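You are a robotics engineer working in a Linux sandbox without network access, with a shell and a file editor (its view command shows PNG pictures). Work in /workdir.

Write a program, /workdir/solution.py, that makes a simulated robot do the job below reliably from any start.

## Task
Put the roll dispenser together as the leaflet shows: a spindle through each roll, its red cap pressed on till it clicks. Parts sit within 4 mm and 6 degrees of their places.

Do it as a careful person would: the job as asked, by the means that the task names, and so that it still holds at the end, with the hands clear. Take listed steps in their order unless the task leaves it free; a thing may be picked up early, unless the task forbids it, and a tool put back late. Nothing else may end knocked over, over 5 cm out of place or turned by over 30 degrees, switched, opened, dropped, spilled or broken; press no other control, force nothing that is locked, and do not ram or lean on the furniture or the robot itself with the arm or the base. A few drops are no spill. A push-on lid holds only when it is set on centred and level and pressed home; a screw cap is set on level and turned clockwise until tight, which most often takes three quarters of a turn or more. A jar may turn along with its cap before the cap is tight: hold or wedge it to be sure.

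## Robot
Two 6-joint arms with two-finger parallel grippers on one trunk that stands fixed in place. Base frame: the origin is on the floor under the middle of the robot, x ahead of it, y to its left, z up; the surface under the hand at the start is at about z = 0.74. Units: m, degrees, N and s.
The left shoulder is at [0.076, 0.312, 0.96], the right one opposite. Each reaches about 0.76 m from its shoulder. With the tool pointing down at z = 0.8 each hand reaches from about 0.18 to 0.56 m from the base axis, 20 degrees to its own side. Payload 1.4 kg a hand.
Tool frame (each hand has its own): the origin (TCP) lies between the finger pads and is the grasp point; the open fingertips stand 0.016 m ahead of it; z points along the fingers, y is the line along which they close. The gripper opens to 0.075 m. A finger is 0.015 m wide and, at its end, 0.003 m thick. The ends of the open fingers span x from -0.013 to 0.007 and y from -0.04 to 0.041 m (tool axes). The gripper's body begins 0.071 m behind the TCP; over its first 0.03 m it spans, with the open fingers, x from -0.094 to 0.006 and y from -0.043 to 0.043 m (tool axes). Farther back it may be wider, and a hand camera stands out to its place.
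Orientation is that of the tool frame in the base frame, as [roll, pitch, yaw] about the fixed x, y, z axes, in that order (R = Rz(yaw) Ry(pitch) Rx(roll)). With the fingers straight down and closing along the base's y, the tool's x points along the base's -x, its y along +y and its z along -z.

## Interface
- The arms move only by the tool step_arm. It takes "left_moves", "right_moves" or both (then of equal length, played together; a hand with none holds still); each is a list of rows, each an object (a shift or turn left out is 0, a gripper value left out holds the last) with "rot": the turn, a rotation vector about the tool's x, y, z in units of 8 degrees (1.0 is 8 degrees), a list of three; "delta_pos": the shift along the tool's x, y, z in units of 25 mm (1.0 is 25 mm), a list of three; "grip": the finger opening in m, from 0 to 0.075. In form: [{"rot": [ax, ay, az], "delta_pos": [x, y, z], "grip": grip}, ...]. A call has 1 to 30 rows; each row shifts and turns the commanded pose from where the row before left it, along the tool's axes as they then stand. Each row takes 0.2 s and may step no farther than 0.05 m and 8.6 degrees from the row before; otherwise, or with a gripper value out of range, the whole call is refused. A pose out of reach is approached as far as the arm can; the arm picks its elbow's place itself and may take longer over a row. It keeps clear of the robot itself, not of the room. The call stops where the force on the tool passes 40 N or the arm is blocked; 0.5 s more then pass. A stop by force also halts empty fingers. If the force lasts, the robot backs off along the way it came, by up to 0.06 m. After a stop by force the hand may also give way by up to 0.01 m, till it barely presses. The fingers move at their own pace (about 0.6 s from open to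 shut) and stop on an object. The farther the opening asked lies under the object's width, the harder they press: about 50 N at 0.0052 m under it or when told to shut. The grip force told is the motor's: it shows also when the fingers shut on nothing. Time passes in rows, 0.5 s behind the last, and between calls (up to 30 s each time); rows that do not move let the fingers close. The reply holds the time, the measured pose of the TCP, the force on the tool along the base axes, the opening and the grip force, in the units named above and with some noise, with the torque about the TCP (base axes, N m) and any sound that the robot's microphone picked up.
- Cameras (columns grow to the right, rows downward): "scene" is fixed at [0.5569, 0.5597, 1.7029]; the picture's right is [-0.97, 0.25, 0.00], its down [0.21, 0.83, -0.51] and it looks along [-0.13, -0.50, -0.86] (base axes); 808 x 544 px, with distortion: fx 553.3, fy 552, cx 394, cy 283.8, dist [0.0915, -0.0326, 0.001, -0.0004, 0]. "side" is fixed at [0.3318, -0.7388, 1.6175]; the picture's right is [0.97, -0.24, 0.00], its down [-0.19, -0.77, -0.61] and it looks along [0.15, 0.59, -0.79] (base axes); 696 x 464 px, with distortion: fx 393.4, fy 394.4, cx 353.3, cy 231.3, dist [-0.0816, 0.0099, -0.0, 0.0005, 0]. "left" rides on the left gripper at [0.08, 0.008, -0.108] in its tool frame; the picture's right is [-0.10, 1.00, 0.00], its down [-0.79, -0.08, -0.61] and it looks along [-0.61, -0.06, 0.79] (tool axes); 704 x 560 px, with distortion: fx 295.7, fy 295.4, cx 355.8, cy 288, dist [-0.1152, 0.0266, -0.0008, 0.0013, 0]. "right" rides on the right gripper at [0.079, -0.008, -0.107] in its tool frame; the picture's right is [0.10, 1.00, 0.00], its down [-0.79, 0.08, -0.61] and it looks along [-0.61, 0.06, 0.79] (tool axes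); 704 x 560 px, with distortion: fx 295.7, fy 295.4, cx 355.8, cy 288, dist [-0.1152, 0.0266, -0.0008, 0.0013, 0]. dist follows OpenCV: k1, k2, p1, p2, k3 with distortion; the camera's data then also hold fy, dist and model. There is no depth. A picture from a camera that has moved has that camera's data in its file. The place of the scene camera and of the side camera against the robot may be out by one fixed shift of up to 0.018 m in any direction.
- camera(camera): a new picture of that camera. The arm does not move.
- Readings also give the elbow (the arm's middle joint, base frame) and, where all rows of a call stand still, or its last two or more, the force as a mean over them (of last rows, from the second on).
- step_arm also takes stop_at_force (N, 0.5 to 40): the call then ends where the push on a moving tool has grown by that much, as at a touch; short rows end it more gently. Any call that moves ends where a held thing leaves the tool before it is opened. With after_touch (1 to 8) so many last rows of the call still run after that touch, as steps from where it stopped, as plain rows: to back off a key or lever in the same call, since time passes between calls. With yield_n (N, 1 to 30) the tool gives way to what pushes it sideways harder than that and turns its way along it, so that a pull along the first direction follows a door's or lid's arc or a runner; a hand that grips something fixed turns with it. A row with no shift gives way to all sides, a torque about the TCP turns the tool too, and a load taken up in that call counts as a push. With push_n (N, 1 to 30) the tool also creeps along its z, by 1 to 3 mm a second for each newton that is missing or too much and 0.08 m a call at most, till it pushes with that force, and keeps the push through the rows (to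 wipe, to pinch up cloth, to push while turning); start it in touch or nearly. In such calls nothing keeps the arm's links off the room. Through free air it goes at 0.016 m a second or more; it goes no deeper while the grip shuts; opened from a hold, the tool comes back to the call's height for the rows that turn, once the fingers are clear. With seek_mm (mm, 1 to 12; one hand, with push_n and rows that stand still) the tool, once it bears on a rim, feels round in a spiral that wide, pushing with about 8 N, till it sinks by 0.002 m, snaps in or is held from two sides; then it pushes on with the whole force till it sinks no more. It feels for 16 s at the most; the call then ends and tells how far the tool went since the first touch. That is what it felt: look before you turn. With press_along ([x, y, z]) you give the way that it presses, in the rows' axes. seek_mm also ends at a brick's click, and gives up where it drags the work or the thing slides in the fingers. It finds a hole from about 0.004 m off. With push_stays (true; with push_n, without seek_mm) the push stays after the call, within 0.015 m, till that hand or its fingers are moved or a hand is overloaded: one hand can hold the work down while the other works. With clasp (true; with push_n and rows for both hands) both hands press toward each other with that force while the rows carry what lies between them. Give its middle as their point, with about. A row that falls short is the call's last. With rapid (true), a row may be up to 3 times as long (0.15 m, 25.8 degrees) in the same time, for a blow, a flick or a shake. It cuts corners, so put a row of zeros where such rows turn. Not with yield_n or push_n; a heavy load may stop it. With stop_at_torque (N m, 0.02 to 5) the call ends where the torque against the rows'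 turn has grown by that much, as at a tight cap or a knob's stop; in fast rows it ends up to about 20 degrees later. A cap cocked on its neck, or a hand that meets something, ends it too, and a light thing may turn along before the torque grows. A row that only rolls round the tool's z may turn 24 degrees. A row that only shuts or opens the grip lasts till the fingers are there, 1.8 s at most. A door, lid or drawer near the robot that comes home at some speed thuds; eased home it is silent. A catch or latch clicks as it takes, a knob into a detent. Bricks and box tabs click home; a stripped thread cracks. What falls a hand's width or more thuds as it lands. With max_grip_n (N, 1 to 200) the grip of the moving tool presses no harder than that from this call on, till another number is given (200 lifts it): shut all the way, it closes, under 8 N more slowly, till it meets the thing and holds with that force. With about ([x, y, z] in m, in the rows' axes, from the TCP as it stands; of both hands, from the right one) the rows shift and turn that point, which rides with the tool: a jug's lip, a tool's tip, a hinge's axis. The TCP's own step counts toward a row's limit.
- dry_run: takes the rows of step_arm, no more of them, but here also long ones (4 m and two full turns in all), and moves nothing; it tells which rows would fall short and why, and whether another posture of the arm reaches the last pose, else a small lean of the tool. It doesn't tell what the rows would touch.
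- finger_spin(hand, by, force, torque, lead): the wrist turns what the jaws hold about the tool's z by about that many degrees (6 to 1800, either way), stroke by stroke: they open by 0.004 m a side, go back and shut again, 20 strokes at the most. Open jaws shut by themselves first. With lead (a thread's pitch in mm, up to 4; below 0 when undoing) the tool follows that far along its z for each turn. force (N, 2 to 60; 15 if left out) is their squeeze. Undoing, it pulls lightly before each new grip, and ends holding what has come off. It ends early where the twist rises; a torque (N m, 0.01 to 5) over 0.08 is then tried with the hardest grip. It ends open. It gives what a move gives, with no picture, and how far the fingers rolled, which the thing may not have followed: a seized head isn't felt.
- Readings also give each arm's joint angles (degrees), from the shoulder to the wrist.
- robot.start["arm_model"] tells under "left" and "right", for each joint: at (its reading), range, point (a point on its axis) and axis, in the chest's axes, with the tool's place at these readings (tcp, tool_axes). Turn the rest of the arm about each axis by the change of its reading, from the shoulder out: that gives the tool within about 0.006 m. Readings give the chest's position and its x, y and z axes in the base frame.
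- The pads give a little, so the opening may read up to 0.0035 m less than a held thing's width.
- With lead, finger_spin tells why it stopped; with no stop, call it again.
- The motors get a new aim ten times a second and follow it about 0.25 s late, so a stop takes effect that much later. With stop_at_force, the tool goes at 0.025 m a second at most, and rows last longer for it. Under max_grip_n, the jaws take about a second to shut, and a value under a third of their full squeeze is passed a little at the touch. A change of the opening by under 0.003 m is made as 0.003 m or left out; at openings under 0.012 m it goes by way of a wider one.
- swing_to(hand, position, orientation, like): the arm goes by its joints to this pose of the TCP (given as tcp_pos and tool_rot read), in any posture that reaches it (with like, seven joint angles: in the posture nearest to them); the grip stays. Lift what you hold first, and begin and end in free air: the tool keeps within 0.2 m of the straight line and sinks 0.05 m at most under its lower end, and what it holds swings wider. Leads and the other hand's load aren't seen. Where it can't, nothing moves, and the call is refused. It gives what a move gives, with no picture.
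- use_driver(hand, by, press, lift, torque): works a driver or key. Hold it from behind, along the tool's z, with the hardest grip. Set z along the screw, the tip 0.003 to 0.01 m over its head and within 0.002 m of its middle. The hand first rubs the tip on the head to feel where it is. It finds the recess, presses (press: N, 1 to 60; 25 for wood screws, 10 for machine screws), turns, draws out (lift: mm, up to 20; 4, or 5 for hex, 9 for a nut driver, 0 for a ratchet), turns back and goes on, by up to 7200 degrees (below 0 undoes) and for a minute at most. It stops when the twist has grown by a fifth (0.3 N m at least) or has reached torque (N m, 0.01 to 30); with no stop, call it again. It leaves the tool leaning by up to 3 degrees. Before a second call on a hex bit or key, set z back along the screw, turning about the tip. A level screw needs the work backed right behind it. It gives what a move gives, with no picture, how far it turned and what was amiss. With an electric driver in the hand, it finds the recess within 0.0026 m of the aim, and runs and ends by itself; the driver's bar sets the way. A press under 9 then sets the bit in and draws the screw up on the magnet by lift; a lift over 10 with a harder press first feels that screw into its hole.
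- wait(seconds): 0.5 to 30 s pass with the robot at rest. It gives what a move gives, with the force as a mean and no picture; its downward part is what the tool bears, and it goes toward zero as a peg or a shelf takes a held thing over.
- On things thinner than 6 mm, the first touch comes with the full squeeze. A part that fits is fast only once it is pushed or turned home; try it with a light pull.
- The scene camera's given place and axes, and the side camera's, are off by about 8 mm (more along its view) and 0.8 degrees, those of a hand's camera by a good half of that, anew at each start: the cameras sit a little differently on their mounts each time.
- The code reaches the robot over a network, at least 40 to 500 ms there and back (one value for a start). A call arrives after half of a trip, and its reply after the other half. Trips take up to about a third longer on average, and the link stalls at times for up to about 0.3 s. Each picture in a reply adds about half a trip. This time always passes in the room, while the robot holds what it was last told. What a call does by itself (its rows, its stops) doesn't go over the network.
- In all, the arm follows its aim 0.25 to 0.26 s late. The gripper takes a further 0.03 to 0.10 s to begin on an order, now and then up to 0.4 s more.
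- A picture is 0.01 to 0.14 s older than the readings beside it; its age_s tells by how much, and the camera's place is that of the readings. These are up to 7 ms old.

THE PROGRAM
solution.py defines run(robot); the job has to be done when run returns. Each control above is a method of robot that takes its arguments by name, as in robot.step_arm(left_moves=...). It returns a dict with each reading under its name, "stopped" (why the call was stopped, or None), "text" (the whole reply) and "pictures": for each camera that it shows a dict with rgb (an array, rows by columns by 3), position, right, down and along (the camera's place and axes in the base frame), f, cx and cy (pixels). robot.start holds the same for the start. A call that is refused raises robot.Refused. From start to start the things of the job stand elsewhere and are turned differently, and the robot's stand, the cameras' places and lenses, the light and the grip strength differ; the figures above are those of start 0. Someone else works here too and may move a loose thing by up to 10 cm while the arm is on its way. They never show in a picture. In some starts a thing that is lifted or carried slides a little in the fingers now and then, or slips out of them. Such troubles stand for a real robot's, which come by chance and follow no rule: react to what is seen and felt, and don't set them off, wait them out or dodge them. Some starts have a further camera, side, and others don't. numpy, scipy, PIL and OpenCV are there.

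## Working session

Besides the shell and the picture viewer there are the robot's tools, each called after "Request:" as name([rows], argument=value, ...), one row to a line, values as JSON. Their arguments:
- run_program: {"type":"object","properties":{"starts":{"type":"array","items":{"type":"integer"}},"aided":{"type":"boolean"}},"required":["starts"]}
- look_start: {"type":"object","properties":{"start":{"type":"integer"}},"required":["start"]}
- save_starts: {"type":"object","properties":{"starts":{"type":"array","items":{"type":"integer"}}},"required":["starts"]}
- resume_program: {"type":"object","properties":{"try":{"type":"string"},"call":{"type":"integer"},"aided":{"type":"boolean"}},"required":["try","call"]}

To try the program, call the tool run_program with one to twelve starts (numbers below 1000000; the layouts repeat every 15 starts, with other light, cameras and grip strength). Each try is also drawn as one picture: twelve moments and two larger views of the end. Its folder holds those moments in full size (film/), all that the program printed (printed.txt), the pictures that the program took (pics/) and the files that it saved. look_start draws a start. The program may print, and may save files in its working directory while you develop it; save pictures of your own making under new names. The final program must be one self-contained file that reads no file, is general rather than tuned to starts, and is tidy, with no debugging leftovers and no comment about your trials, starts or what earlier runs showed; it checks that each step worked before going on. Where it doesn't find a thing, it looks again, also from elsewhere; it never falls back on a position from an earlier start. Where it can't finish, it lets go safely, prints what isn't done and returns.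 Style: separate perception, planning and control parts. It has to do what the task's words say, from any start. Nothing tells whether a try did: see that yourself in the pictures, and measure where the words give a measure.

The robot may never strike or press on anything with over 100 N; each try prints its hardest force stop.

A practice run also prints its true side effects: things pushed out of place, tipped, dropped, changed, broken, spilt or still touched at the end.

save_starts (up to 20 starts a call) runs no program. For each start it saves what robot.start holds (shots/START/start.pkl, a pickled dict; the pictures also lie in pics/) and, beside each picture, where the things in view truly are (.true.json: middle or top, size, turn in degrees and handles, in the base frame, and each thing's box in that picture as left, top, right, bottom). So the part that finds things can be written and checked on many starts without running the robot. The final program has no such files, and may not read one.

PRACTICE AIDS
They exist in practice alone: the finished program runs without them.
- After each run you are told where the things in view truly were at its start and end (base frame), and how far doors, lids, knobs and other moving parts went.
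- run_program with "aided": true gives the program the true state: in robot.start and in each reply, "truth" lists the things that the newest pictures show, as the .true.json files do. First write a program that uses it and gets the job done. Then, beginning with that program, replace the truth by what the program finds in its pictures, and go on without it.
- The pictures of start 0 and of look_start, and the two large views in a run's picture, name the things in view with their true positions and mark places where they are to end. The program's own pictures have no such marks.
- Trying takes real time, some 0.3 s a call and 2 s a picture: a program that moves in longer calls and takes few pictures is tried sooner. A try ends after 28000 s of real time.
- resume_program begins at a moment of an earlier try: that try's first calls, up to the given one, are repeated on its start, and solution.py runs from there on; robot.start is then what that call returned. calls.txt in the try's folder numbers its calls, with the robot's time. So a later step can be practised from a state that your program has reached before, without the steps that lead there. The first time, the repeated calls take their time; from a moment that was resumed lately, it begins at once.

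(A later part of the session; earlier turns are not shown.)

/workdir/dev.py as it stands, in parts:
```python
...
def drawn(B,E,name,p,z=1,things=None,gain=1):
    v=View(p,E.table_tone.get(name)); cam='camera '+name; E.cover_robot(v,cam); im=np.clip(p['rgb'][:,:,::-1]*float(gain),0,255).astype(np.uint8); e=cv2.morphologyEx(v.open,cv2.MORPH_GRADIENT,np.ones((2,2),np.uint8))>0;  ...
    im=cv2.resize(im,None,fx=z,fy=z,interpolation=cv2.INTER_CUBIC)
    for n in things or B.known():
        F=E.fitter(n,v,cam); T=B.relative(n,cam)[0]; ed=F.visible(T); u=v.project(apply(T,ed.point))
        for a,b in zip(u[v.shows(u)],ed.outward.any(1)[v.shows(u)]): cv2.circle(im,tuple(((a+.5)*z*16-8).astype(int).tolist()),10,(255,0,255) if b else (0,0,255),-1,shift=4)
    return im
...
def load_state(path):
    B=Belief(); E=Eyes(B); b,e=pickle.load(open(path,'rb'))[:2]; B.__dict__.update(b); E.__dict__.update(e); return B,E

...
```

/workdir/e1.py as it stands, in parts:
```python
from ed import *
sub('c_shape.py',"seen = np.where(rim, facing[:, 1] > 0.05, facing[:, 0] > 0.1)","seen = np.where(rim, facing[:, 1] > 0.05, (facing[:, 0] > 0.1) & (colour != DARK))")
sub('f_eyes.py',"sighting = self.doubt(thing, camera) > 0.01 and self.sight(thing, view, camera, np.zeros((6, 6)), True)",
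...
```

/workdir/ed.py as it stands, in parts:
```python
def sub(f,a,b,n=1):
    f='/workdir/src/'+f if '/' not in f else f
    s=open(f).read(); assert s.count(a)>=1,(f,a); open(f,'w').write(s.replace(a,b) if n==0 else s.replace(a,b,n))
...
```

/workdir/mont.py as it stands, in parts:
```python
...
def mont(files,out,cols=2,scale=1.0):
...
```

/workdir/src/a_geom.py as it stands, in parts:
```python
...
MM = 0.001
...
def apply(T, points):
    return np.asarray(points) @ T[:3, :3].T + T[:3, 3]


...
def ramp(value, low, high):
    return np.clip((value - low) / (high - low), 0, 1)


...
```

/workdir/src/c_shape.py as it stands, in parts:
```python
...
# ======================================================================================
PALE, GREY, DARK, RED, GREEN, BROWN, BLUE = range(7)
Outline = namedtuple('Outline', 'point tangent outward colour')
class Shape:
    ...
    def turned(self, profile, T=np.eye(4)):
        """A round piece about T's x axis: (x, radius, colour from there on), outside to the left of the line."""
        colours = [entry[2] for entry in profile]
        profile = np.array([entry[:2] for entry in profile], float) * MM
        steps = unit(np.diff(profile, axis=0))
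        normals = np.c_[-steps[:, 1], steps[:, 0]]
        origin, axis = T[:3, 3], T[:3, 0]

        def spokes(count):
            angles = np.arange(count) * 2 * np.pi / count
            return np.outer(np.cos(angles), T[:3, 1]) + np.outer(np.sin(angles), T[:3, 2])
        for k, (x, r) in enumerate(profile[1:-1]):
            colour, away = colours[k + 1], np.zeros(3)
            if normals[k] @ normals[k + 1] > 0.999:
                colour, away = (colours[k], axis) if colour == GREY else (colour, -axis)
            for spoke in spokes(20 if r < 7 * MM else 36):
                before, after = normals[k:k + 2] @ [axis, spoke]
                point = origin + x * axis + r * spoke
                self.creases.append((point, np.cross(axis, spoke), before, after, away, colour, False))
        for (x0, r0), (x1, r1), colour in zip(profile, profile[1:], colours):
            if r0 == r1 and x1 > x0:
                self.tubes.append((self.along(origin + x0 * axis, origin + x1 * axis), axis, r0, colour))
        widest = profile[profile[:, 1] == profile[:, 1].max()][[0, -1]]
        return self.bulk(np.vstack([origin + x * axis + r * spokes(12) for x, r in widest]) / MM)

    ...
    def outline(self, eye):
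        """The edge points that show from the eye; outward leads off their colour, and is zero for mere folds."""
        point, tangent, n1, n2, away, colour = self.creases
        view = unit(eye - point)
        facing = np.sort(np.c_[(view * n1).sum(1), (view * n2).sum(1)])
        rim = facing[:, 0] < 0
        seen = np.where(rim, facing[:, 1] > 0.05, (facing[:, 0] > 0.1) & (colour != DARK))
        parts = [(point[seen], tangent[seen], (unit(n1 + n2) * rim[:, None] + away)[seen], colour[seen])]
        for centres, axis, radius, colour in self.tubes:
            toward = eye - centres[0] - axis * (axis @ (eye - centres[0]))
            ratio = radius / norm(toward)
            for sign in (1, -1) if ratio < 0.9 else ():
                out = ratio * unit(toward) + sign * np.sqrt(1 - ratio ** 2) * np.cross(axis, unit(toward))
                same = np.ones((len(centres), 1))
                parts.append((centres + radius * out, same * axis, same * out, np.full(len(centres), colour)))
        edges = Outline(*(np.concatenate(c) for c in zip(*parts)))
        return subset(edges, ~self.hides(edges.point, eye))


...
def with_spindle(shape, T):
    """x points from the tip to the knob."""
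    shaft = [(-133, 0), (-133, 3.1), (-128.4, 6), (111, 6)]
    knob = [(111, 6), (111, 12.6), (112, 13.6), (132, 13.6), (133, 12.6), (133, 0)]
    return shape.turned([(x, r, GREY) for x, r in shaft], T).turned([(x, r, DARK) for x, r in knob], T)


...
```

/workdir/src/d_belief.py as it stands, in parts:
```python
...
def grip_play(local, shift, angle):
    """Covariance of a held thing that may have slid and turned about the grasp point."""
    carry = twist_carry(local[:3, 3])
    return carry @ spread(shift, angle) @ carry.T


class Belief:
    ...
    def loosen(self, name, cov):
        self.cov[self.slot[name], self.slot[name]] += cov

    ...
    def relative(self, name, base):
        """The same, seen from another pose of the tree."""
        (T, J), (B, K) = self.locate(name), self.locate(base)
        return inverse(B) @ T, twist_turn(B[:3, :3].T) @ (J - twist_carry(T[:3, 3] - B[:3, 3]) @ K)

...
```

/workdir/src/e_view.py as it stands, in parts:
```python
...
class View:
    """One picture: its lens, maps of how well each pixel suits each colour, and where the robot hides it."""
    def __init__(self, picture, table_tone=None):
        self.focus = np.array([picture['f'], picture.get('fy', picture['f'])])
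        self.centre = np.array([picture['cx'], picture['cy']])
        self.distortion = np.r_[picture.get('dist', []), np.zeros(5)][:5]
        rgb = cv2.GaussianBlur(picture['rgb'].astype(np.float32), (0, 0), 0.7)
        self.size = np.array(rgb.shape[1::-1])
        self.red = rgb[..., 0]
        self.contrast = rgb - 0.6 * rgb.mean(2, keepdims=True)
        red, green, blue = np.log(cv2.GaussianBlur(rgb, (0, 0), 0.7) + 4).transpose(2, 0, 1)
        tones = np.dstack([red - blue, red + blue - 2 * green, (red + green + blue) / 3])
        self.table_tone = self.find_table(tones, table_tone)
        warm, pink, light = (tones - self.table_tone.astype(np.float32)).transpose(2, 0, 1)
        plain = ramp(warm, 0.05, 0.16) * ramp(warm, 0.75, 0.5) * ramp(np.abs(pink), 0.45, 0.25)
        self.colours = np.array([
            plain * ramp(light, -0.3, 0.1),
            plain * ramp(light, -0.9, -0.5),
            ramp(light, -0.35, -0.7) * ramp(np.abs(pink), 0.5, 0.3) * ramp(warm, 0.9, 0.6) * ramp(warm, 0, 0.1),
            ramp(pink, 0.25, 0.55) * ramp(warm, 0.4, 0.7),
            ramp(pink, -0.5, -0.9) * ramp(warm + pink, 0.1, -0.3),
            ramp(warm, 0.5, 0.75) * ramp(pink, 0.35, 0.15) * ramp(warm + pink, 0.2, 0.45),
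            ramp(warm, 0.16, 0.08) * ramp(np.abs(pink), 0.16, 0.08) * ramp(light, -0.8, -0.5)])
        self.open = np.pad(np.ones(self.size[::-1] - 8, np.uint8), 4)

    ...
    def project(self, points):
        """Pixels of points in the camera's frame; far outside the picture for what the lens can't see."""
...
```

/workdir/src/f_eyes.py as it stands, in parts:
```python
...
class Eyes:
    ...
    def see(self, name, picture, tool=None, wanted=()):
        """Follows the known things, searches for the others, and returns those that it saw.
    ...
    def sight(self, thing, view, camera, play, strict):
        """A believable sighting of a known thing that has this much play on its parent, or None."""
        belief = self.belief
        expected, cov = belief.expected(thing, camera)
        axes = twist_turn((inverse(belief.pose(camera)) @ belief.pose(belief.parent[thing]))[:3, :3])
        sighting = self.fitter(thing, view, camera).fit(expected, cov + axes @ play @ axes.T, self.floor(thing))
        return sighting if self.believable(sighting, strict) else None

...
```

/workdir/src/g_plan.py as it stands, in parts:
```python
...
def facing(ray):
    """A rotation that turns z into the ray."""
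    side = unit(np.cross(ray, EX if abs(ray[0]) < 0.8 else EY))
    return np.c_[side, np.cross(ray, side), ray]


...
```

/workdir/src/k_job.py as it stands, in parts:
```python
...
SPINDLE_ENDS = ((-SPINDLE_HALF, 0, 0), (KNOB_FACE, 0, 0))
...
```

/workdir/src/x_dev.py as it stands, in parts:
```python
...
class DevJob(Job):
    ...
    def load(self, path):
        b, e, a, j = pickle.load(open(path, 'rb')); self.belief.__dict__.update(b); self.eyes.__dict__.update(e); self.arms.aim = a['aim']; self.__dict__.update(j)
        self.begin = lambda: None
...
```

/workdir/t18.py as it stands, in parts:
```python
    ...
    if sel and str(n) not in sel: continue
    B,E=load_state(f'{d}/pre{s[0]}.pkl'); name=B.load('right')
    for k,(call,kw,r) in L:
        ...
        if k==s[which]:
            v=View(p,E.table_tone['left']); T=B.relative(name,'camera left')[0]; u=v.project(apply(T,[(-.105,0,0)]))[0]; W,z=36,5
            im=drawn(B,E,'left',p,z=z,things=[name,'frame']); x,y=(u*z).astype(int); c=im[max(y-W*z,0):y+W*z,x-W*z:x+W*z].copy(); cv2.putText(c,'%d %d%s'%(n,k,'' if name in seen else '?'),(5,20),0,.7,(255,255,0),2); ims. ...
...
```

```bash
cd /workdir && for s in 15 17 18 19 20 23; do echo "== $s"; grep -h "====.*spindle\|slide>line\|push_in>pass_wall\|TROUBLE" runs/011_start$s/trace.txt | sed -E 's/^ +//; s/ t[0-9]+ / /; s/ R n[0-9]+ at\[[^]]*\]//; s/w2[0-9.]+ //; s/push0 on frame//; s/ +/ /g' | cut -c1-130 | head -24; done
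```

```text
== 15
==== fit_spindle() after call 105 t204
116 push_in>slide>line F[-1 -1 0] lead[0 0 0 0 1 0] [125.4 16.4 37.9] [369.4 16.1 38.4] 
119 pass_wall>slide>line F[ 5 -11 -1] lead[ 1 0 1 3 4 -1] [109.7 14. 10.4] [353. 19.6 28.5] 
120 push_in>pass_wall>line F[-4 1 0] lead[0 0 0 1 1 0] [128.7 16.2 32.1] [372.7 16.5 36. ] 
123 pass_wall>slide>line F[-1 -7 0] lead[ 1 0 0 3 5 -1] [109.1 12.6 11.1] [352.4 19.5 27.2] 
124 push_in>pass_wall>line F[-2 2 0] lead[0 0 0 1 1 0] [127.7 18.2 32.5] [371.7 17.1 35.3] 
129 pass_wall>slide>line F[ 4 0 -2] lead[0 0 0 0 1 0] [88.9 15.9 39.6] [332.9 14.1 37.2] 
130 push_in>slide>line F[ 3 -2 2] lead[0 0 0 0 0 0] [-94. 17.6 46. ] [149.9 16. 39.6] 
135 pass_wall>slide>line F[-1 -4 4] lead[ 0 0 0 0 0 -1] [-111.7 14.2 30.1] [132.2 15.4 34. ] 
136 push_in>pass_wall>line F[ 0 0 -1] lead[0 0 0 0 1 0] [-89.6 17.8 31.4] [154.4 17.5 34.3] 
141 pass_wall>slide>line F[ 0 -2 0] lead[0 0 0 0 1 0] [-115.8 13.5 39. ] [128.2 13.9 35.3] 
142 push_in>slide>line F[ 2 -5 4] lead[0 0 0 0 1 0] [-128.4 16.9 40.6] [115.6 15.2 38.1] 
TROUBLE the left hand did not get hold of the white roll ['attempt', 'method', 'centre_roll', 'take', 'close_in']
TROUBLE the left hand did not get hold of the white roll ['attempt', 'method', 'centre_roll', 'take', 'close_in']
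TROUBLE the left hand did not get hold of the white roll ['attempt', 'method', 'centre_roll', 'take', 'close_in']
TROUBLE the brown roll is nowhere to be seen ['attempt', 'method', 'seat_roll', 'fetch', 'take', 'approach', 'need', 'find']
TROUBLE the brown roll is nowhere to be seen ['attempt', 'method', 'seat_roll', 'fetch', 'take', 'approach', 'need', 'find']
TROUBLE the brown roll is nowhere to be seen ['attempt', 'method', 'seat_roll', 'fetch', 'take', 'approach', 'need', 'find']
TROUBLE the brown roll is nowhere to be seen
if count[0] > MOST_TROUBLES: say('TROUBLE', trouble); raise Enough(str(trouble))
== 17
==== fit_spindle() after call 76 t152
88 push_in>slide>line F[0 1 0] lead[ 0 1 -1 1 1 0] [125.8 -43.2 40. ] [369.8 -43.4 40.7] 
92 pass_wall>slide>line F[ 2 -10 0] lead[ 1 0 -1 4 4 -2] [104.3 -46.2 10.7] [347.6 -39.7 28.3] 
93 push_in>pass_wall>line F[-1 0 1] lead[ 0 0 -1 2 1 1] [126. -43.6 29.3] [370. -45.6 33.3] 
96 pass_wall>slide>line F[ 2 -2 -2] lead[ 0 0 -1 1 1 0] [ 89.8 -46.1 41.9] [333.8 -45.4 37. ] 
97 push_in>slide>line F[-2 -9 1] lead[ 0 0 -1 -1 5 1] [-81.8 -43. 14.6] [161.7 -48.7 29.4] 
98 draw_out>slide>line F[ 1 0 -1] lead[ 0 0 -1 1 1 0] [120.3 -33.9 81.8] [364.1 -31.6 71.3] 
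TROUBLE the spindle sticks in the roll ['attempt', 'method', 'fit_spindle', 'push_in']
TROUBLE the frame is nowhere to be seen ['attempt', 'method', 'seat_roll', 'fetch', 'take', 'approach', 'need', 'find']
TROUBLE the left hand did not get hold of the frame ['attempt', 'method', 'place_frame', 'take', 'close_in']
TROUBLE the left hand did not get hold of the green roll ['attempt', 'method', 'seat_roll', 'fetch', 'take', 'close_in']
TROUBLE the left hand did not get hold of the green roll ['attempt', 'method', 'seat_roll', 'fetch', 'take', 'close_in']
TROUBLE the left hand did not get hold of the green roll ['attempt', 'method', 'seat_roll', 'fetch', 'take', 'close_in']
TROUBLE the left hand did not get hold of the green roll
if count[0] > MOST_TROUBLES: say('TROUBLE', trouble); raise Enough(str(trouble))
== 18
==== fit_spindle() after call 91 t177
102 push_in>slide>line F[0 0 0] lead[0 0 0 0 0 0] [125.6 -42.4 38.8] [369.6 -43. 38. ] 
105 pass_wall>slide>line F[ 2 0 -1] lead[0 0 0 0 1 0] [ 88.9 -44.9 37.2] [332.9 -44.7 36.8] 
106 push_in>slide>line F[-2 -2 1] lead[ 0 0 0 -1 0 0] [-92. -48.4 39.4] [152. -46.3 38.6] 
109 pass_wall>slide>line F[-2 -2 0] lead[ 0 0 0 -1 0 0] [-117.4 -46.7 39.3] [126.5 -45.6 36.8] 
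110 push_in>slide>line F[-2 -2 1] lead[ 0 0 0 -1 0 -1] [-129.6 -46.7 39.6] [114.4 -45.4 37. ] 
==== fit_spindle() after call 114 t216
127 push_in>slide>line F[0 0 0] lead[0 0 0 0 1 0] [125. 17.1 37.7] [369. 17.2 37.6] 
130 pass_wall>slide>line F[ 1 -12 0] lead[ 1 0 0 -1 6 0] [111.1 16.1 6.2] [354. 13.7 29.8] 
131 push_in>pass_wall>line F[-2 1 -1] lead[ 0 0 -1 1 1 0] [126.9 16.4 33. ] [370.9 15.3 36. ] 
134 pass_wall>slide>line F[ 2 -5 -1] lead[ 0 0 0 -1 1 -1] [93.4 12.3 37.6] [337.4 13.8 36.6] 
135 push_in>slide>line F[ -1 -10 0] lead[ 1 0 -1 -3 5 2] [-73.9 25.1 13.4] [169.1 11.3 31.2] 
136 draw_out>slide>line F[ 0 0 -2] lead[0 0 0 0 0 0] [110.8 24. 92.2] [354. 31.4 72.6] 
TROUBLE the spindle sticks in the roll ['attempt', 'method', 'fit_spindle', 'push_in']
TROUBLE the frame is nowhere to be seen ['attempt', 'method', 'seat_roll', 'fetch', 'take', 'approach', 'need', 'find']
TROUBLE the left hand did not get hold of the green roll ['attempt', 'method', 'place_frame', 'shift', 'take', 'close_in']
TROUBLE the left hand did not get hold of the brown roll ['attempt', 'method', 'place_frame', 'shift', 'take', 'close_in']
TROUBLE the left hand did not get hold of the brown roll ['attempt', 'method', 'place_frame', 'shift', 'take', 'close_in']
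TROUBLE the frame cannot be slid to its site ['attempt', 'method', 'place_frame']
== 19
==== fit_spindle() after call 103 t199
118 push_in>slide>line F[0 0 0] lead[0 0 0 0 1 0] [124.7 -43.3 40.8] [368.7 -44.1 39.8] 
122 pass_wall>slide>line F[ 2 -2 -2] lead[0 0 0 0 0 0] [ 89.3 -43.5 36.4] [333.3 -44.7 36. ] 
123 push_in>slide>line F[ 2 -2 -2] lead[0 0 0 0 0 0] [-92.6 -44.4 37. ] [151.4 -43.9 36.5] 
126 pass_wall>slide>line F[ 1 -1 -2] lead[0 0 0 1 1 0] [-116.3 -44.5 38.4] [127.7 -44.1 36.8] 
127 push_in>slide>line F[ 2 0 -1] lead[0 0 0 0 1 0] [-129.7 -44.5 39.2] [114.3 -44.1 36.9] 
==== fit_spindle() after call 130 t238
143 push_in>slide>line F[1 0 0] lead[0 1 0 0 1 0] [124.9 15.9 39.3] [368.8 15.4 45.6] 
145 pass_wall>slide>line F[ 0 0 -1] lead[0 0 0 1 0 0] [90.4 15.7 34.8] [334.3 15.7 39.9] 
146 push_in>slide>line F[ 2 -1 -2] lead[0 0 0 0 1 0] [-92. 14. 37.] [151.9 16.3 39.7] 
150 pass_wall>slide>line F[-1 0 0] lead[0 0 0 0 1 0] [-115.7 16.8 39.5] [128.3 15.8 38.4] 
151 push_in>slide>line F[-2 -2 -1] lead[0 0 0 0 1 0] [-130.5 15. 39.2] [113.5 15.8 36.1] 
==== fit_spindle() after call 166 t290
182 push_in>slide>line F[ 6 -3 -1] lead[ 0 0 -1 0 0 0] [124.3 77. 37.5] [368.2 76.2 44. ] 
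184 pass_wall>slide>line F[ 5 -3 -1] lead[0 0 0 0 0 0] [88.9 75.4 40.3] [332.9 76.1 44.9] 
185 push_in>slide>line F[ 3 -1 -2] lead[ 0 0 0 -1 0 0] [-92. 75.5 36.3] [152. 76.1 38.5] 
189 pass_wall>slide>line F[2 0 0] lead[0 0 0 0 1 0] [-116.6 75.3 40.1] [127.3 75.4 38.6] 
190 push_in>slide>line F[-3 -1 0] lead[0 0 0 0 1 0] [-129.5 75.2 38.8] [114.5 76.6 37.3] 
== 20
==== fit_spindle() after call 93 t193
107 push_in>slide>line F[-1 0 0] lead[ 0 -1 2 -1 0 0] [122.5 -45.8 39.5] [366.5 -45.2 45.2] 
111 pass_wall>slide>line F[ 2 -3 -2] lead[ 0 -1 1 0 0 0] [ 88.3 -44. 37.7] [332.3 -44.2 42.2] 
112 push_in>slide>line F[-1 0 -1] lead[0 0 1 0 1 0] [-91.1 -45.5 36.5] [152.8 -44.6 39.8] 
116 pass_wall>slide>line F[ 3 0 -1] lead[ 0 -1 1 0 1 0] [-117.7 -43.4 38.5] [126.3 -44.5 35.7] 
117 push_in>slide>line F[ 2 -1 -2] lead[ 0 -1 1 -1 1 0] [-130.3 -44.1 40.2] [113.7 -44.3 37.5] 
==== fit_spindle() after call 131 t258
143 push_in>slide>line F[0 1 1] lead[0 0 0 0 0 0] [125.1 16.4 41.4] [369. 17.7 49.2] 
148 pass_wall>slide>line F[-1 -5 0] lead[ 1 0 0 4 3 -1] [113.1 22.4 15.3] [355.6 21.4 42.3] 
149 push_in>pass_wall>line F[-2 3 0] lead[0 0 0 1 0 0] [127.9 18.7 36.6] [371.8 16.3 44.5] 
154 pass_wall>slide>line F[ 2 -2 -2] lead[0 0 0 0 0 0] [90.4 17.3 39.4] [334.4 15.3 43.3] 
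155 push_in>slide>line F[ 2 -1 -3] lead[0 0 1 0 1 0] [-90.8 16.4 37.8] [153.2 16.8 40.8] 
158 pass_wall>slide>line F[ 2 -2 -1] lead[0 0 0 1 1 0] [-116.2 16. 39. ] [127.8 16.8 37.9] 
159 push_in>slide>line F[ 3 -1 -2] lead[0 0 0 1 0 0] [-130.7 15.9 39.5] [113.3 16.7 36.4] 
==== fit_spindle() after call 172 t326
189 push_in>slide>line F[-5 4 0] lead[0 0 0 0 0 0] [123.8 75.1 40.5] [367.8 75.9 38. ] 
194 pass_wall>slide>line F[ 3 -8 0] lead[ 1 0 1 3 2 -1] [109.7 81.5 20.1] [353.1 80.9 36.9] 
195 push_in>pass_wall>line F[-4 4 0] lead[ 0 -1 3 -1 0 0] [129.8 77.8 36.1] [373.8 76.8 37. ] 
200 pass_wall>slide>line F[ 4 -11 -1] lead[1 0 1 3 2 0] [106.4 82.8 21.8] [350.1 79.1 34.2] 
201 push_in>pass_wall>line F[-4 4 0] lead[0 0 1 0 0 0] [128.1 78.1 36. ] [372.1 77.1 37.6] 
206 pass_wall>slide>line F[ 3 -8 0] lead[1 0 1 3 2 0] [106.2 86.5 21.8] [349.8 79.9 35. ] 
207 push_in>pass_wall>line F[-3 3 -1] lead[0 0 0 1 0 0] [128.9 77.9 36. ] [372.9 76.6 38.1] 
212 pass_wall>slide>line F[ 4 -8 -1] lead[ 1 0 1 2 1 -1] [102.2 77.1 28.1] [346. 78.7 38.2] 
213 push_in>pass_wall>line F[-4 3 0] lead[0 0 0 0 0 0] [128.8 77.7 36.8] [372.8 76. 37.4] 
== 23
TROUBLE the frame cannot be slid to its site ['attempt', 'method', 'place_frame']
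==== fit_spindle() after call 142 t286
153 push_in>slide>line F[ 2 0 -1] lead[0 0 0 0 1 0] [124.3 -45.5 38. ] [367.9 -44.9 51.1] 
156 pass_wall>slide>line F[-3 -2 0] lead[0 0 0 0 0 0] [ 89.8 -44.5 38.5] [333.5 -45. 51.4] 
157 push_in>slide>line F[-3 -3 -1] lead[0 0 0 0 0 0] [-92.7 -44.9 39.6] [151.3 -44.8 42.4] 
160 pass_wall>slide>line F[-3 -9 5] lead[ 0 0 0 -3 1 -1] [-108. -45.5 29.1] [135.9 -44.8 36.8] 
161 push_in>pass_wall>line F[ 4 4 -1] lead[ 0 0 -1 1 0 0] [-91.4 -42.1 35.4] [152.5 -43.6 39. ] 
166 pass_wall>slide>line F[-2 -4 0] lead[ 0 0 0 -1 1 0] [-115.6 -46.7 45.9] [128.4 -44.9 40.7] 
167 push_in>slide>line F[-3 -6 1] lead[ 0 0 0 -1 0 0] [-130.8 -46.6 42.5] [113.1 -44.8 37.2] 
==== fit_spindle() after call 181 t355
193 push_in>slide>line F[-3 0 -1] lead[0 0 0 0 1 0] [125. 14. 38.6] [368.6 14.3 51.7] 
196 pass_wall>slide>line F[1 0 0] lead[ 0 0 0 -1 0 0] [89.4 14.1 39.9] [333.2 14.9 51.5] 
197 push_in>slide>line F[-5 -4 -1] lead[ 0 0 -1 0 0 0] [-92.9 14. 39.1] [151.1 14.4 42. ] 
200 pass_wall>slide>line F[-1 -3 0] lead[ 0 0 1 -1 0 0] [-117.6 15. 39.4] [126.4 15.7 38. ] 
201 push_in>slide>line F[-2 -3 1] lead[ 0 0 1 -1 0 0] [-130.3 15.4 40.3] [113.7 15.7 37. ] 
==== fit_spindle() after call 204 t398
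216 push_in>slide>line F[-2 0 0] lead[ 0 0 0 -1 0 0] [125.2 71.5 39.4] [369.1 72.5 45.3] 
219 pass_wall>slide>line F[-1 0 0] lead[0 0 0 0 0 0] [90.1 74.4 38.6] [334. 74.7 43.7] 
220 push_in>slide>line F[-4 -4 -1] lead[ 0 0 0 -1 0 0] [-92.6 74.6 38.3] [151.3 74.5 40.7] 
225 pass_wall>slide>line F[-5 -5 0] lead[0 0 0 0 0 0] [-116.5 74.3 40. ] [127.4 76.3 37.3] 
226 push_in>slide>line F[-5 -5 -1] lead[ 0 0 -1 0 0 0] [-130.1 76. 40.9] [113.8 76.8 37.1] 
TROUBLE the right hand did not get hold of the spindle 1 ['attempt', 'method', 'fit_cap', 'hold_knob', 'close_in']
```

```bash
cd /workdir && cat dev.py | head -80; cat ed.py build.py fall.sh; cat fake.py
```

```text
import pickle,json,glob,time,sys,os
for f in sorted(glob.glob('/workdir/src/[a-w]_*.py')): exec(compile(open(f).read(),f,'exec'))
from mont import mont
np.set_printoptions(precision=2,suppress=True,linewidth=190)
def truth(start):
    T={}
    for f in glob.glob(f'/workdir/shots/{start}/pics/*.true.json'):
        for t in json.load(open(f))['things']:
            if 'centre' in t: T[(t['name'],tuple(t['centre']))]=t
    return [T[k] for k in sorted(T)]
def start_of(s): return pickle.load(open(f'/workdir/shots/{s}/start.pkl','rb'))
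TW=np.array([MM]*3+[DEG]*3)
KIND={'dispenser frame':['frame'],'spindle rest':['rest'],'food bag refill':['green roll'],'cling film refill':['white roll'],'baking paper refill':['brown roll'],'guide bar':['bar'],'spindle':list(SPINDLES),'end cap':list(CAPS)}
def read_pose(r,h): return pose(r[h+'_tcp_pos'],Rotation.from_euler('xyz',r[h+'_tool_rot'],degrees=True).as_matrix())
def compare(B,TR):
    out=[]
    for n in THINGS:
        if not B.knows(n): out.append(n+':-'); continue
        T=B.pose(n); c=[t for t in TR if n in KIND.get(t['name'],[])]
        if not c: out.append('%s:(%.3f %.3f %.0f)'%(n,T[0,3],T[1,3],heading(T)/DEG)); continue
        t=min(c,key=lambda t:norm(t['centre'][:2]-T[:2,3])); yaw=t['yaw']-(90 if n in SPINDLES+CAPS else 0)
        out.append('%s:%d/%d'%(n.replace('spindle ','s').replace(' roll','').replace('ap ',''),norm(t['centre'][:2]-T[:2,3])/MM,wrap(heading(T)/DEG-yaw,180 if n in ROLLS+('bar','rest') else 360)))
    return ' '.join(out)
def drawn(B,E,name,p,z=1,things=None,gain=1):
    v=View(p,E.table_tone.get(name)); cam='camera '+name; E.cover_robot(v,cam); im=np.clip(p['rgb'][:,:,::-1]*float(gain),0,255).astype(np.uint8); e=cv2.morphologyEx(v.open,cv2.MORPH_GRADIENT,np.ones((2,2),np.uint8))>0; im[e]=(0,200,200)
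    im=cv2.resize(im,None,fx=z,fy=z,interpolation=cv2.INTER_CUBIC)
    for n in things or B.known():
        F=E.fitter(n,v,cam); T=B.relative(n,cam)[0]; ed=F.visible(T); u=v.project(apply(T,ed.point))
        for a,b in zip(u[v.shows(u)],ed.outward.any(1)[v.shows(u)]): cv2.circle(im,tuple(((a+.5)*z*16-8).astype(int).tolist()),10,(255,0,255) if b else (0,0,255),-1,shift=4)
    return im
def fresh(st,verbose=False):
    B=Belief(); E=Eyes(B)
    if verbose: chatty(E,verbose)
    for h in HANDS: B.set_reading(h,read_pose(st,h)); B.opening[h]=st[h+'_width']
    return B,E
def load_log(path):
    f=open(path if path.endswith('.pkl') else glob.glob(f'/workdir/runs/{path}*')[0]+'/log.pkl','rb'); L=[]
    while 1:
        try: L.append(pickle.load(f))
        except EOFError: return L
def load_state(path):
    B=Belief(); E=Eyes(B); b,e=pickle.load(open(path,'rb'))[:2]; B.__dict__.update(b); E.__dict__.update(e); return B,E

def chatty(E,who=True):
    fitter=E.fitter
    def wrapped(t,view,cam):
        F=fitter(t,view,cam); fit=F.fit
        def f(*a):
            s=fit(*a)
            if who is True or t in who: print('   ',t,cam[7:],'sd%.1f'%(np.sqrt(np.trace(a[1][:3,:3]))/MM),None if s is None else '%d m%.2f c%.2f e%.0f sh%.2f'%s[3:8], '' if s is None else 'surp %.1f'%E.belief.surprise(t,cam,s), '' if s is None else (E.belief.pose(cam)@s.pose)[:3,3]/MM)
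            return s
        F.fit=f; return F
    E.fitter=wrapped
def sub(f,a,b,n=1):
    f='/workdir/src/'+f if '/' not in f else f
    s=open(f).read(); assert s.count(a)>=1,(f,a); open(f,'w').write(s.replace(a,b) if n==0 else s.replace(a,b,n))
def between(f,a,b,new):
    f='/workdir/src/'+f if '/' not in f else f
    s=open(f).read(); i=s.index(a); j=s.index(b,i) if b else len(s); open(f,'w').write(s[:i]+new+s[j:])
import sys,glob
files=sorted(glob.glob('/workdir/src/[a-w]_*.py'))+['/workdir/src/'+a for a in sys.argv[1:]]
open('/workdir/solution.py','w').write('\n\n'.join(open(f).read().strip('\n')+'\n' for f in files))
compile(open('/workdir/solution.py').read(),'solution.py','exec')
#!/bin/bash
# usage: fall.sh [jitter]
j=${1:-0}
(python3 fake.py 0 0.$j 2.$j 4.$j 6.$j 8.$j 10.$j 12.$j > f0.txt 2>&1 ) & python3 fake.py 0 1.$j 3.$j 5.$j 7.$j 9.$j 11.$j 13.$j 14.$j > f1.txt 2>&1; wait; grep -hv "put together" f0.txt f1.txt | cut -c1-330 | uniq -c
"""Offline kinematic stand-in for the robot: exercises planner + job logic."""
import sys,os
os.environ['OMP_NUM_THREADS']=os.environ['OPENBLAS_NUM_THREADS']='1'
_argv=sys.argv; __name__='x'
exec(open('/workdir/top.py').read())
import traceback
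LEAFLET={0:(.722,-.065,-85),1:(.689,.23,-94),2:(.698,.038,-89),3:(.741,.095,-90),4:(.627,-.284,-88),5:(.732,-.383,-75),6:(.726,.118,-85),7:(.725,-.064,-79),8:(.743,.14,-78),9:(.713,.05,-92),10:(.672,.276,-89),11:(.738,-.239,-83),12:(.769,-.051,-95),13:(.724,.122,-94),14:(.714,-.322,-89)}
def tops():
    if not os.path.exists('/workdir/tops.pkl'):
        out={}
        for s in range(15):
            st=start_of(s); B,E=fresh(st); E.see('scene',st['pictures']['scene']); out[s]=B.table_top
        pickle.dump(out,open('/workdir/tops.pkl','wb'))
    return pickle.load(open('/workdir/tops.pkl','rb'))
def near(sh,p):
    p=p[((p>sh.low-.007)&(p<sh.high+.007)).all(1)]
    return sh.distance(p).min() if len(p) else 1
class Fake:
    class Refused(Exception): pass
    def __init__(s,start,verbose=0,jitter=0):
        st=start_of(start); s.layout=start%15; s.verbose=verbose; s.rng=np.random.default_rng(start+100*jitter)
        s.P=true_poses(truth(start)); x,y,a=LEAFLET[s.layout]; s.P['leaflet']=flat_pose(x,y,TABLE,a*DEG)
        if jitter:
            D=flat_pose(*s.rng.normal(size=2)*0.008,0,s.rng.normal()*1*DEG); s.P={n:D@T for n,T in s.P.items()}
        for n in s.P:
            if n not in SPINDLES: s.P[n]=flat_pose(*s.P[n][:2,3],0,heading(s.P[n]))@stance(n)
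        if s.P['rest'][:3,0]@s.P['spindle 1'][:3,0]<0: s.P['rest']=s.P['rest']@HALF_TURN
        for n,T in zip(SPINDLES,REST_SLOTS): s.P[n]=s.P['rest']@T
        s.P0=dict(s.P)
        s.tool={h:read_pose(st,h) for h in HANDS}; s.aim=dict(s.tool); s.w=dict.fromkeys(HANDS,OPEN); s.held={h:None for h in HANDS}
        s.t=0; s.pics=0; s.calls=0; s.cpu=time.process_time(); s.compute=0; s.worst=0; s.heard=None; s.clicked=set(); s.on_rest=set(SPINDLES); s.frames=[]
        s.mount={h:inverse(s.tool[h])@pose(st['pictures'][h]['position'],Rotation.from_matrix(np.c_[st['pictures'][h]['right'],st['pictures'][h]['down'],st['pictures'][h]['along']]).as_matrix()) for h in HANDS}
        s.start=s.reply(); s.start['pictures']=dict.fromkeys(('scene','left','right')); s.touch={}; s.pushed={}
    def reply(s):
        r={'time':s.t,'stopped':None,'heard':s.heard}; s.heard=None
        for h in HANDS:
            r[h+'_tcp_pos']=s.tool[h][:3,3]; r[h+'_tool_rot']=Rotation.from_matrix(s.tool[h][:3,:3]).as_euler('xyz',degrees=True); r[h+'_width']=s.w[h]
        s.cpu=time.process_time(); return r
    def enter(s):
        d=time.process_time()-s.cpu; s.compute+=d; s.worst=max(s.worst,d); s.t+=d+0.3; s.calls+=1
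        if s.verbose>1 and d>1.5: print('      [compute %.1f]'%d,[f.name for f in traceback.extract_stack()[3:-2]][-5:])
    def wait(s,seconds): s.enter(); s.t+=seconds; return s.reply()
    def camera(s,camera): s.enter(); s.pics+=1; s.t+=0.7; r=s.reply(); r['pictures']={camera:None}; return r
    def step_arm(s,left_moves=None,right_moves=None,max_grip_n=None):
        s.enter(); M={h:m for h,m in (('left',left_moves),('right',right_moves)) if m}
        n=len(next(iter(M.values()))); assert 1<=n<=30 and all(len(m)==n for m in M.values()); s.t+=0.2*n+0.5
        for k in range(n):
            for h,m in M.items():
                r=m[k]; dp=np.array(r['delta_pos'])*.025; dr=np.array(r['rot'])*8*DEG
                if norm(dp)>0.05 or norm(dr)>8.6*DEG: raise s.Refused('row too long %s %s'%(dp,dr/DEG))
                s.aim[h]=s.aim[h]@pose(dp,turn(dr))
                q=solve_joints(shifted(s.aim[h],-shoulder(h))); q0=q
                for _ in range(4): q=q0-s.job.arms.push_lead(h,q)
                before=s.tool[h]; s.tool[h]=shifted(chain(q)[0],shoulder(h))
                if 'grip' in r: s.grip(h,r['grip'])
                if s.held[h]:
                    name,local=s.held[h]; T=s.tool[h]@local; s.P[name]=T
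                    if name in SPINDLES and norm(before[:3,3]-s.tool[h][:3,3])>2*MM: s.on_rest.discard(name)
                if s.w[h]<2*MM:
                    for name in ('bar',*ROLLS):
                        tip=apply(s.tool[h],EZ*.014); d=SH[name].distance(apply(inverse(s.P[name]),tip[None]))[0]
                        if d<0.012 and abs((s.tool[h]-before)[2,3])<1*MM: s.P[name]=shifted(s.P[name],(s.tool[h]-before)[:3,3]*(1,1,0))
                if k==n-1 or s.job.arms.push[h] is s.pushed.get(h): s.check(h)
        s.pushed=dict(s.job.arms.push)
        if s.held['left'] and s.held['left'][0] in CAPS and norm(s.job.arms.push['left'].force)>10 and s.held['left'][0] not in s.clicked:
            s.clicked.add(s.held['left'][0]); s.heard='snap'
        return s.reply()
    def check(s,h):
        pts,way,_=hand_skin(); W=apply(s.tool[h],pts+s.w[h]*way); load=s.held[h] and s.held[h][0]
        where=[f.name for f in traceback.extract_stack() if f.name.startswith(('fit_','seat_','place_','shift','hook','begin','inspect','recover'))]
        def note(a,b,d):
            if d<0: key=(where[-1] if where else '',a,b); s.touch[key]=min(s.touch.get(key,0),round(float(d)/MM,1))
        note(h,'table',W[:,2].min()-TABLE)
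        for n,T in s.P.items():
            if n!=load and norm(T[:3,3]-s.tool[h][:3,3])<0.45: note(h,n,near(SH[n],apply(inverse(T),W)))
        o=OTHER[h]; note(h,o,near(gripper_shape(round(s.w[o]/MM)),apply(inverse(s.tool[o]),W))-0.005)
        if load:
            L=apply(s.P[load],thing_skin(SH[load]))
            for n,T in s.P.items():
                if n!=load and not(load in SPINDLES+CAPS and where[-1] in('fit_spindle','fit_cap') and (n in ROLLS and load in SPINDLES or load in CAPS and n in SPINDLES or load in SPINDLES and n in CAPS)) and norm(T[:3,3]-s.P[load][:3,3])<0.45: note(load,n,near(SH[n],apply(inverse(T),L))+(-5.9*MM if load=='frame' else 3.5*MM))
    def grip(s,h,g):
        if g>=s.w[h]:
            if s.held[h]:
                name=s.held[h][0]; T=s.P[name]; s.held[h]=None; F=inverse(s.P['frame'])@T
                if name!='frame' and max(abs(F[:2,3]))<0.15 and (max(abs(F[:2,3]))<0.105 or name in CAPS):
                    if name in ROLLS or name=='bar': F[2,3]=AXIS_HEIGHT if name in ROLLS else BAR_SEAT[2,3]
                    if name in CAPS: F[0,3]=CAP_HOME
                    s.P[name]=s.P['frame']@levelled(F)
                else: s.P[name]=flat_pose(*T[:2,3],0,heading(T))@stance(name)
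                s.frames.append(topview(s.P,'%d %s %s'%(s.layout,h,name),300))
                if s.verbose: print('   %5.0f %s let go %s at'%(s.t,h,name),(s.P[name][:3,3]/MM).round(),round(heading(s.P[name])/DEG),'lean %.0f'%(np.arccos(min(1,-s.tool[h][2,2]))/DEG))
            s.w[h]=g; return
        s.w[h]=g
        if g==0:
            s.t+=1
            for name,T in s.P.items():
                if name in HOLDS and SH[name].distance(apply(inverse(T),apply(s.tool[h],[(0,0,.006),(0,0,.012),(-.006,0,.006)]))).min()<0.001 and (name!='frame' or not any(norm(s.P[r][:3,3]-T[:3,3])<.1 for r in ROLLS)):
                    s.w[h]=HOLDS[name].width; s.held[h]=(name,inverse(s.tool[h])@T)
                    if s.verbose: print('   %5.0f %s took %s'%(s.t,h,name),'lean %.0f'%(np.arccos(min(1,-s.tool[h][2,2]))/DEG))
                    break
class FakeEyes:
    def __init__(s,B,R): s.B,s.R=B,R
    def see(s,name,picture,tool=None,wanted=()):
        B,R=s.B,s.R; seen=set(); R.t+=1.2
        if name in HANDS: B.put('camera '+name,name,R.mount[name],spread(1,.1))
        else: B.table_top=TOPS[R.layout]
        for n in THINGS:
            T=R.P[n]
            if name in HANDS:
                p=apply(inverse(R.tool[name]@R.mount[name])@T,SH[n].patches[0][0])
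                if ((p[:,2]>0.03)&(abs(p[:,0])<1.3*p[:,2])&(abs(p[:,1])<p[:,2])).mean()<0.3: continue
            par=B.parent.get(n,'rest' if n in R.on_rest and B.knows('rest') else None)
            if not B.knows(par): continue
            B.put(n,par,inverse(B.pose(par))@T,spread(.5,.1)); seen.add(n)
            if n in CAPS: B.mouth_votes[n]+=0.35
        return seen
TOPS=tops()
def trial(start,verbose=0,jitter=0):
    R=Fake(start,verbose,jitter); J=Job(R); R.job=J; J.eyes=FakeEyes(J.belief,R)
    try: J.run()
    except Exception: traceback.print_exc(limit=-4)
    print('== %d: t %.0f calls %d pics %d compute %.0f (worst %.1f) real~%.0f min'%(start,R.t,R.calls,R.pics,R.compute,R.worst,(2.3*R.t+3*R.pics+120)/60),'frame',(R.P['frame'][:2,3]/MM).round(),round(heading(R.P['frame'])/DEG),'takes',len(R.frames),R.touch or '',flush=True)
    return R,J
if len(_argv)>1 and _argv[0].endswith('fake.py'):
    v=int(_argv[1]); ims=[]
    for a in _argv[2:]:
        R,J=trial(int(a.split('.')[0]),v,int((a+'.0').split('.')[1])); ims+=R.frames if len(_argv)==3 else R.frames[-1:]
    if ims: mont(ims,'/workdir/v/a.png',4,1.0)
```

```bash
cd /workdir && cp -r src old/src_f && python3 - <<'E'
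from ed import *
sub('c_shape.py',"PALE, GREY, DARK, RED, GREEN, BROWN, BLUE = range(7)","PALE, GREY, STEEL, DARK, RED, GREEN, BROWN, BLUE = range(8)")
sub('c_shape.py',"(facing[:, 0] > 0.1) & (colour != DARK))","(facing[:, 0] > 0.1) & (colour != DARK) & (colour != STEEL))")
sub('c_shape.py',"for spoke in spokes(20 if r < 7 * MM else 36):","for spoke in spokes(20 if r < 7 * MM and colour != STEEL else 36):")
sub('c_shape.py',"shape.turned([(x, r, GREY) for x, r in shaft], T)","shape.turned([(x, r, STEEL) for x, r in shaft], T)")
sub('e_view.py',"""            plain * ramp(light, -0.9, -0.5),
""","""            plain * ramp(light, -0.9, -0.5),
            plain,
""")
E
cat > t19.py <<'E'
# tip crops for the first look of each sequence, with loosened pitch
from dev import *
S=pickle.load(open('seq.pkl','rb')); ims=[]; sel=sys.argv[1:]
for n,(d,s,L) in enumerate(S):
    if sel and str(n) not in sel: continue
    B,E=load_state(f'{d}/pre{s[0]}.pkl'); name=B.load('right')
    k,(call,kw,r)=L[0]
    B.loosen(name,grip_play(B.local[name],(2,0.3,2),(0.3,4,0.5)))
    T0=B.relative(name,'frame')[0]
    log=[]; sight=E.sight
    def f(t,*a):
        x=sight(t,*a)
        if t==name: log.append(x and '%.2f/%.2f'%(x.matched,x.coloured))
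        return x
    E.sight=f
    p=r['pictures'][kw['camera']]; seen=E.see(kw['camera'],p)
    T1=B.relative(name,'frame')[0]; print(n,d[5:],k,log,((apply(T1,SPINDLE_ENDS)-apply(T0,SPINDLE_ENDS))/MM).round(1).ravel())
    v=View(p,E.table_tone['left']); T=B.relative(name,'camera left')[0]; u=v.project(apply(T,[(-.115,0,0)]))[0]; W,z=30,4
    im=drawn(B,E,'left',p,z=z,things=[name]); x,y=(u*z).astype(int); c=im[max(y-W*z,0):y+W*z,x-W*z:x+W*z].copy(); cv2.putText(c,'%d %d%s'%(n,k,'' if name in seen else '?'),(5,20),0,.7,(255,255,0),2); ims.append(cv2.resize(c,(2*W*z,)*2))
mont(ims,'v/a.png',5,1.0)
E
python3 t19.py
```

```text
0 010_start13 91 ['0.93/1.00'] [ 0.2 -2.6  0.6  0.2 -1.   0.6]
1 010_start13 124 ['0.95/0.98'] [ 0.1 -2.  -0.2  0.1  1.1  0.6]
2 010_start13 161 ['0.92/1.00'] [  0.5   1.4 -16.   -0.3   0.1  -1.2]
3 010_start7 103 [None, '0.91/0.98'] [-10.3  -1.8   6.9 -10.2   0.8  -2.7]
4 010_start7 127 ['0.90/0.99'] [-0.6  5.8 19.5 -0.8  1.3  1.6]
5 010_start7 154 ['0.92/0.98'] [ 0.5  0.5  1.4  0.5 -0.3 -0.1]
6 011_start15 114 ['0.88/0.99'] [-0.   2.  -2.8 -0.   0.1  0. ]
7 011_start16 88 ['0.68/0.96'] [  3.1  -3.8 -14.    1.9  -0.6  -0.5]
8 011_start16 131 [None, '0.66/0.96'] [-0.6  2.4 -0.1 -0.4  0.5 -6.7]
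9 011_start16 170 [None, '0.88/0.99'] [ 5.5  2.2 -9.9  5.4  1.3 -0.8]
10 011_start17 87 ['0.98/0.96'] [0.1 1.  0.3 0.2 0.5 0.8]
11 011_start18 100 ['0.92/0.98'] [ 0.3  1.3 -1.2  0.3 -1.1 -0.3]
12 011_start18 125 ['0.86/1.00'] [ 0.1 -0.1 -1.7  0.1 -0.4 -0.1]
13 011_start19 114 ['0.92/0.97'] [ 0.3  2.7 -1.7  0.3  1.6  1.3]
14 011_start19 139 ['0.87/1.00'] [ 0.4  0.1 -2.   0.4  0.  -0. ]
15 011_start19 178 ['0.91/1.00'] [ 0.  -1.3 -0.7 -0.   0.3  0.9]
16 011_start20 103 ['0.91/1.00'] [ 1.9  1.9 -3.9  1.7  1.5 -0.6]
17 011_start20 139 ['0.94/0.99'] [-0.4 -2.9 -1.6 -0.4  0.4 -1. ]
18 011_start20 183 ['0.92/0.99'] [  1.1  10.4 -11.2   0.4  -0.3   0.2]
19 011_start23 151 ['0.87/0.96'] [ 0.3 -2.6 -3.8 -0.   1.9  0.1]
20 011_start23 190 ['0.87/1.00'] [ 1.   0.2 -2.   0.8 -0.7  0.4]
21 011_start23 214 ['0.97/1.00'] [ 0.6 -0.7 -1.7  0.5 -0.3 -0.4]
22 011_start25 107 ['0.81/0.98'] [-0.8  0.6 -2.2 -0.9  1.6 -0.7]
23 011_start25 134 ['0.82/0.99'] [ 0.1 -0.1 -2.1  0.   0.1 -0.3]
24 011_start25 155 ['0.77/0.93'] [ 1.3 -2.  -3.3  1.2 -0.5 -0.6]
```

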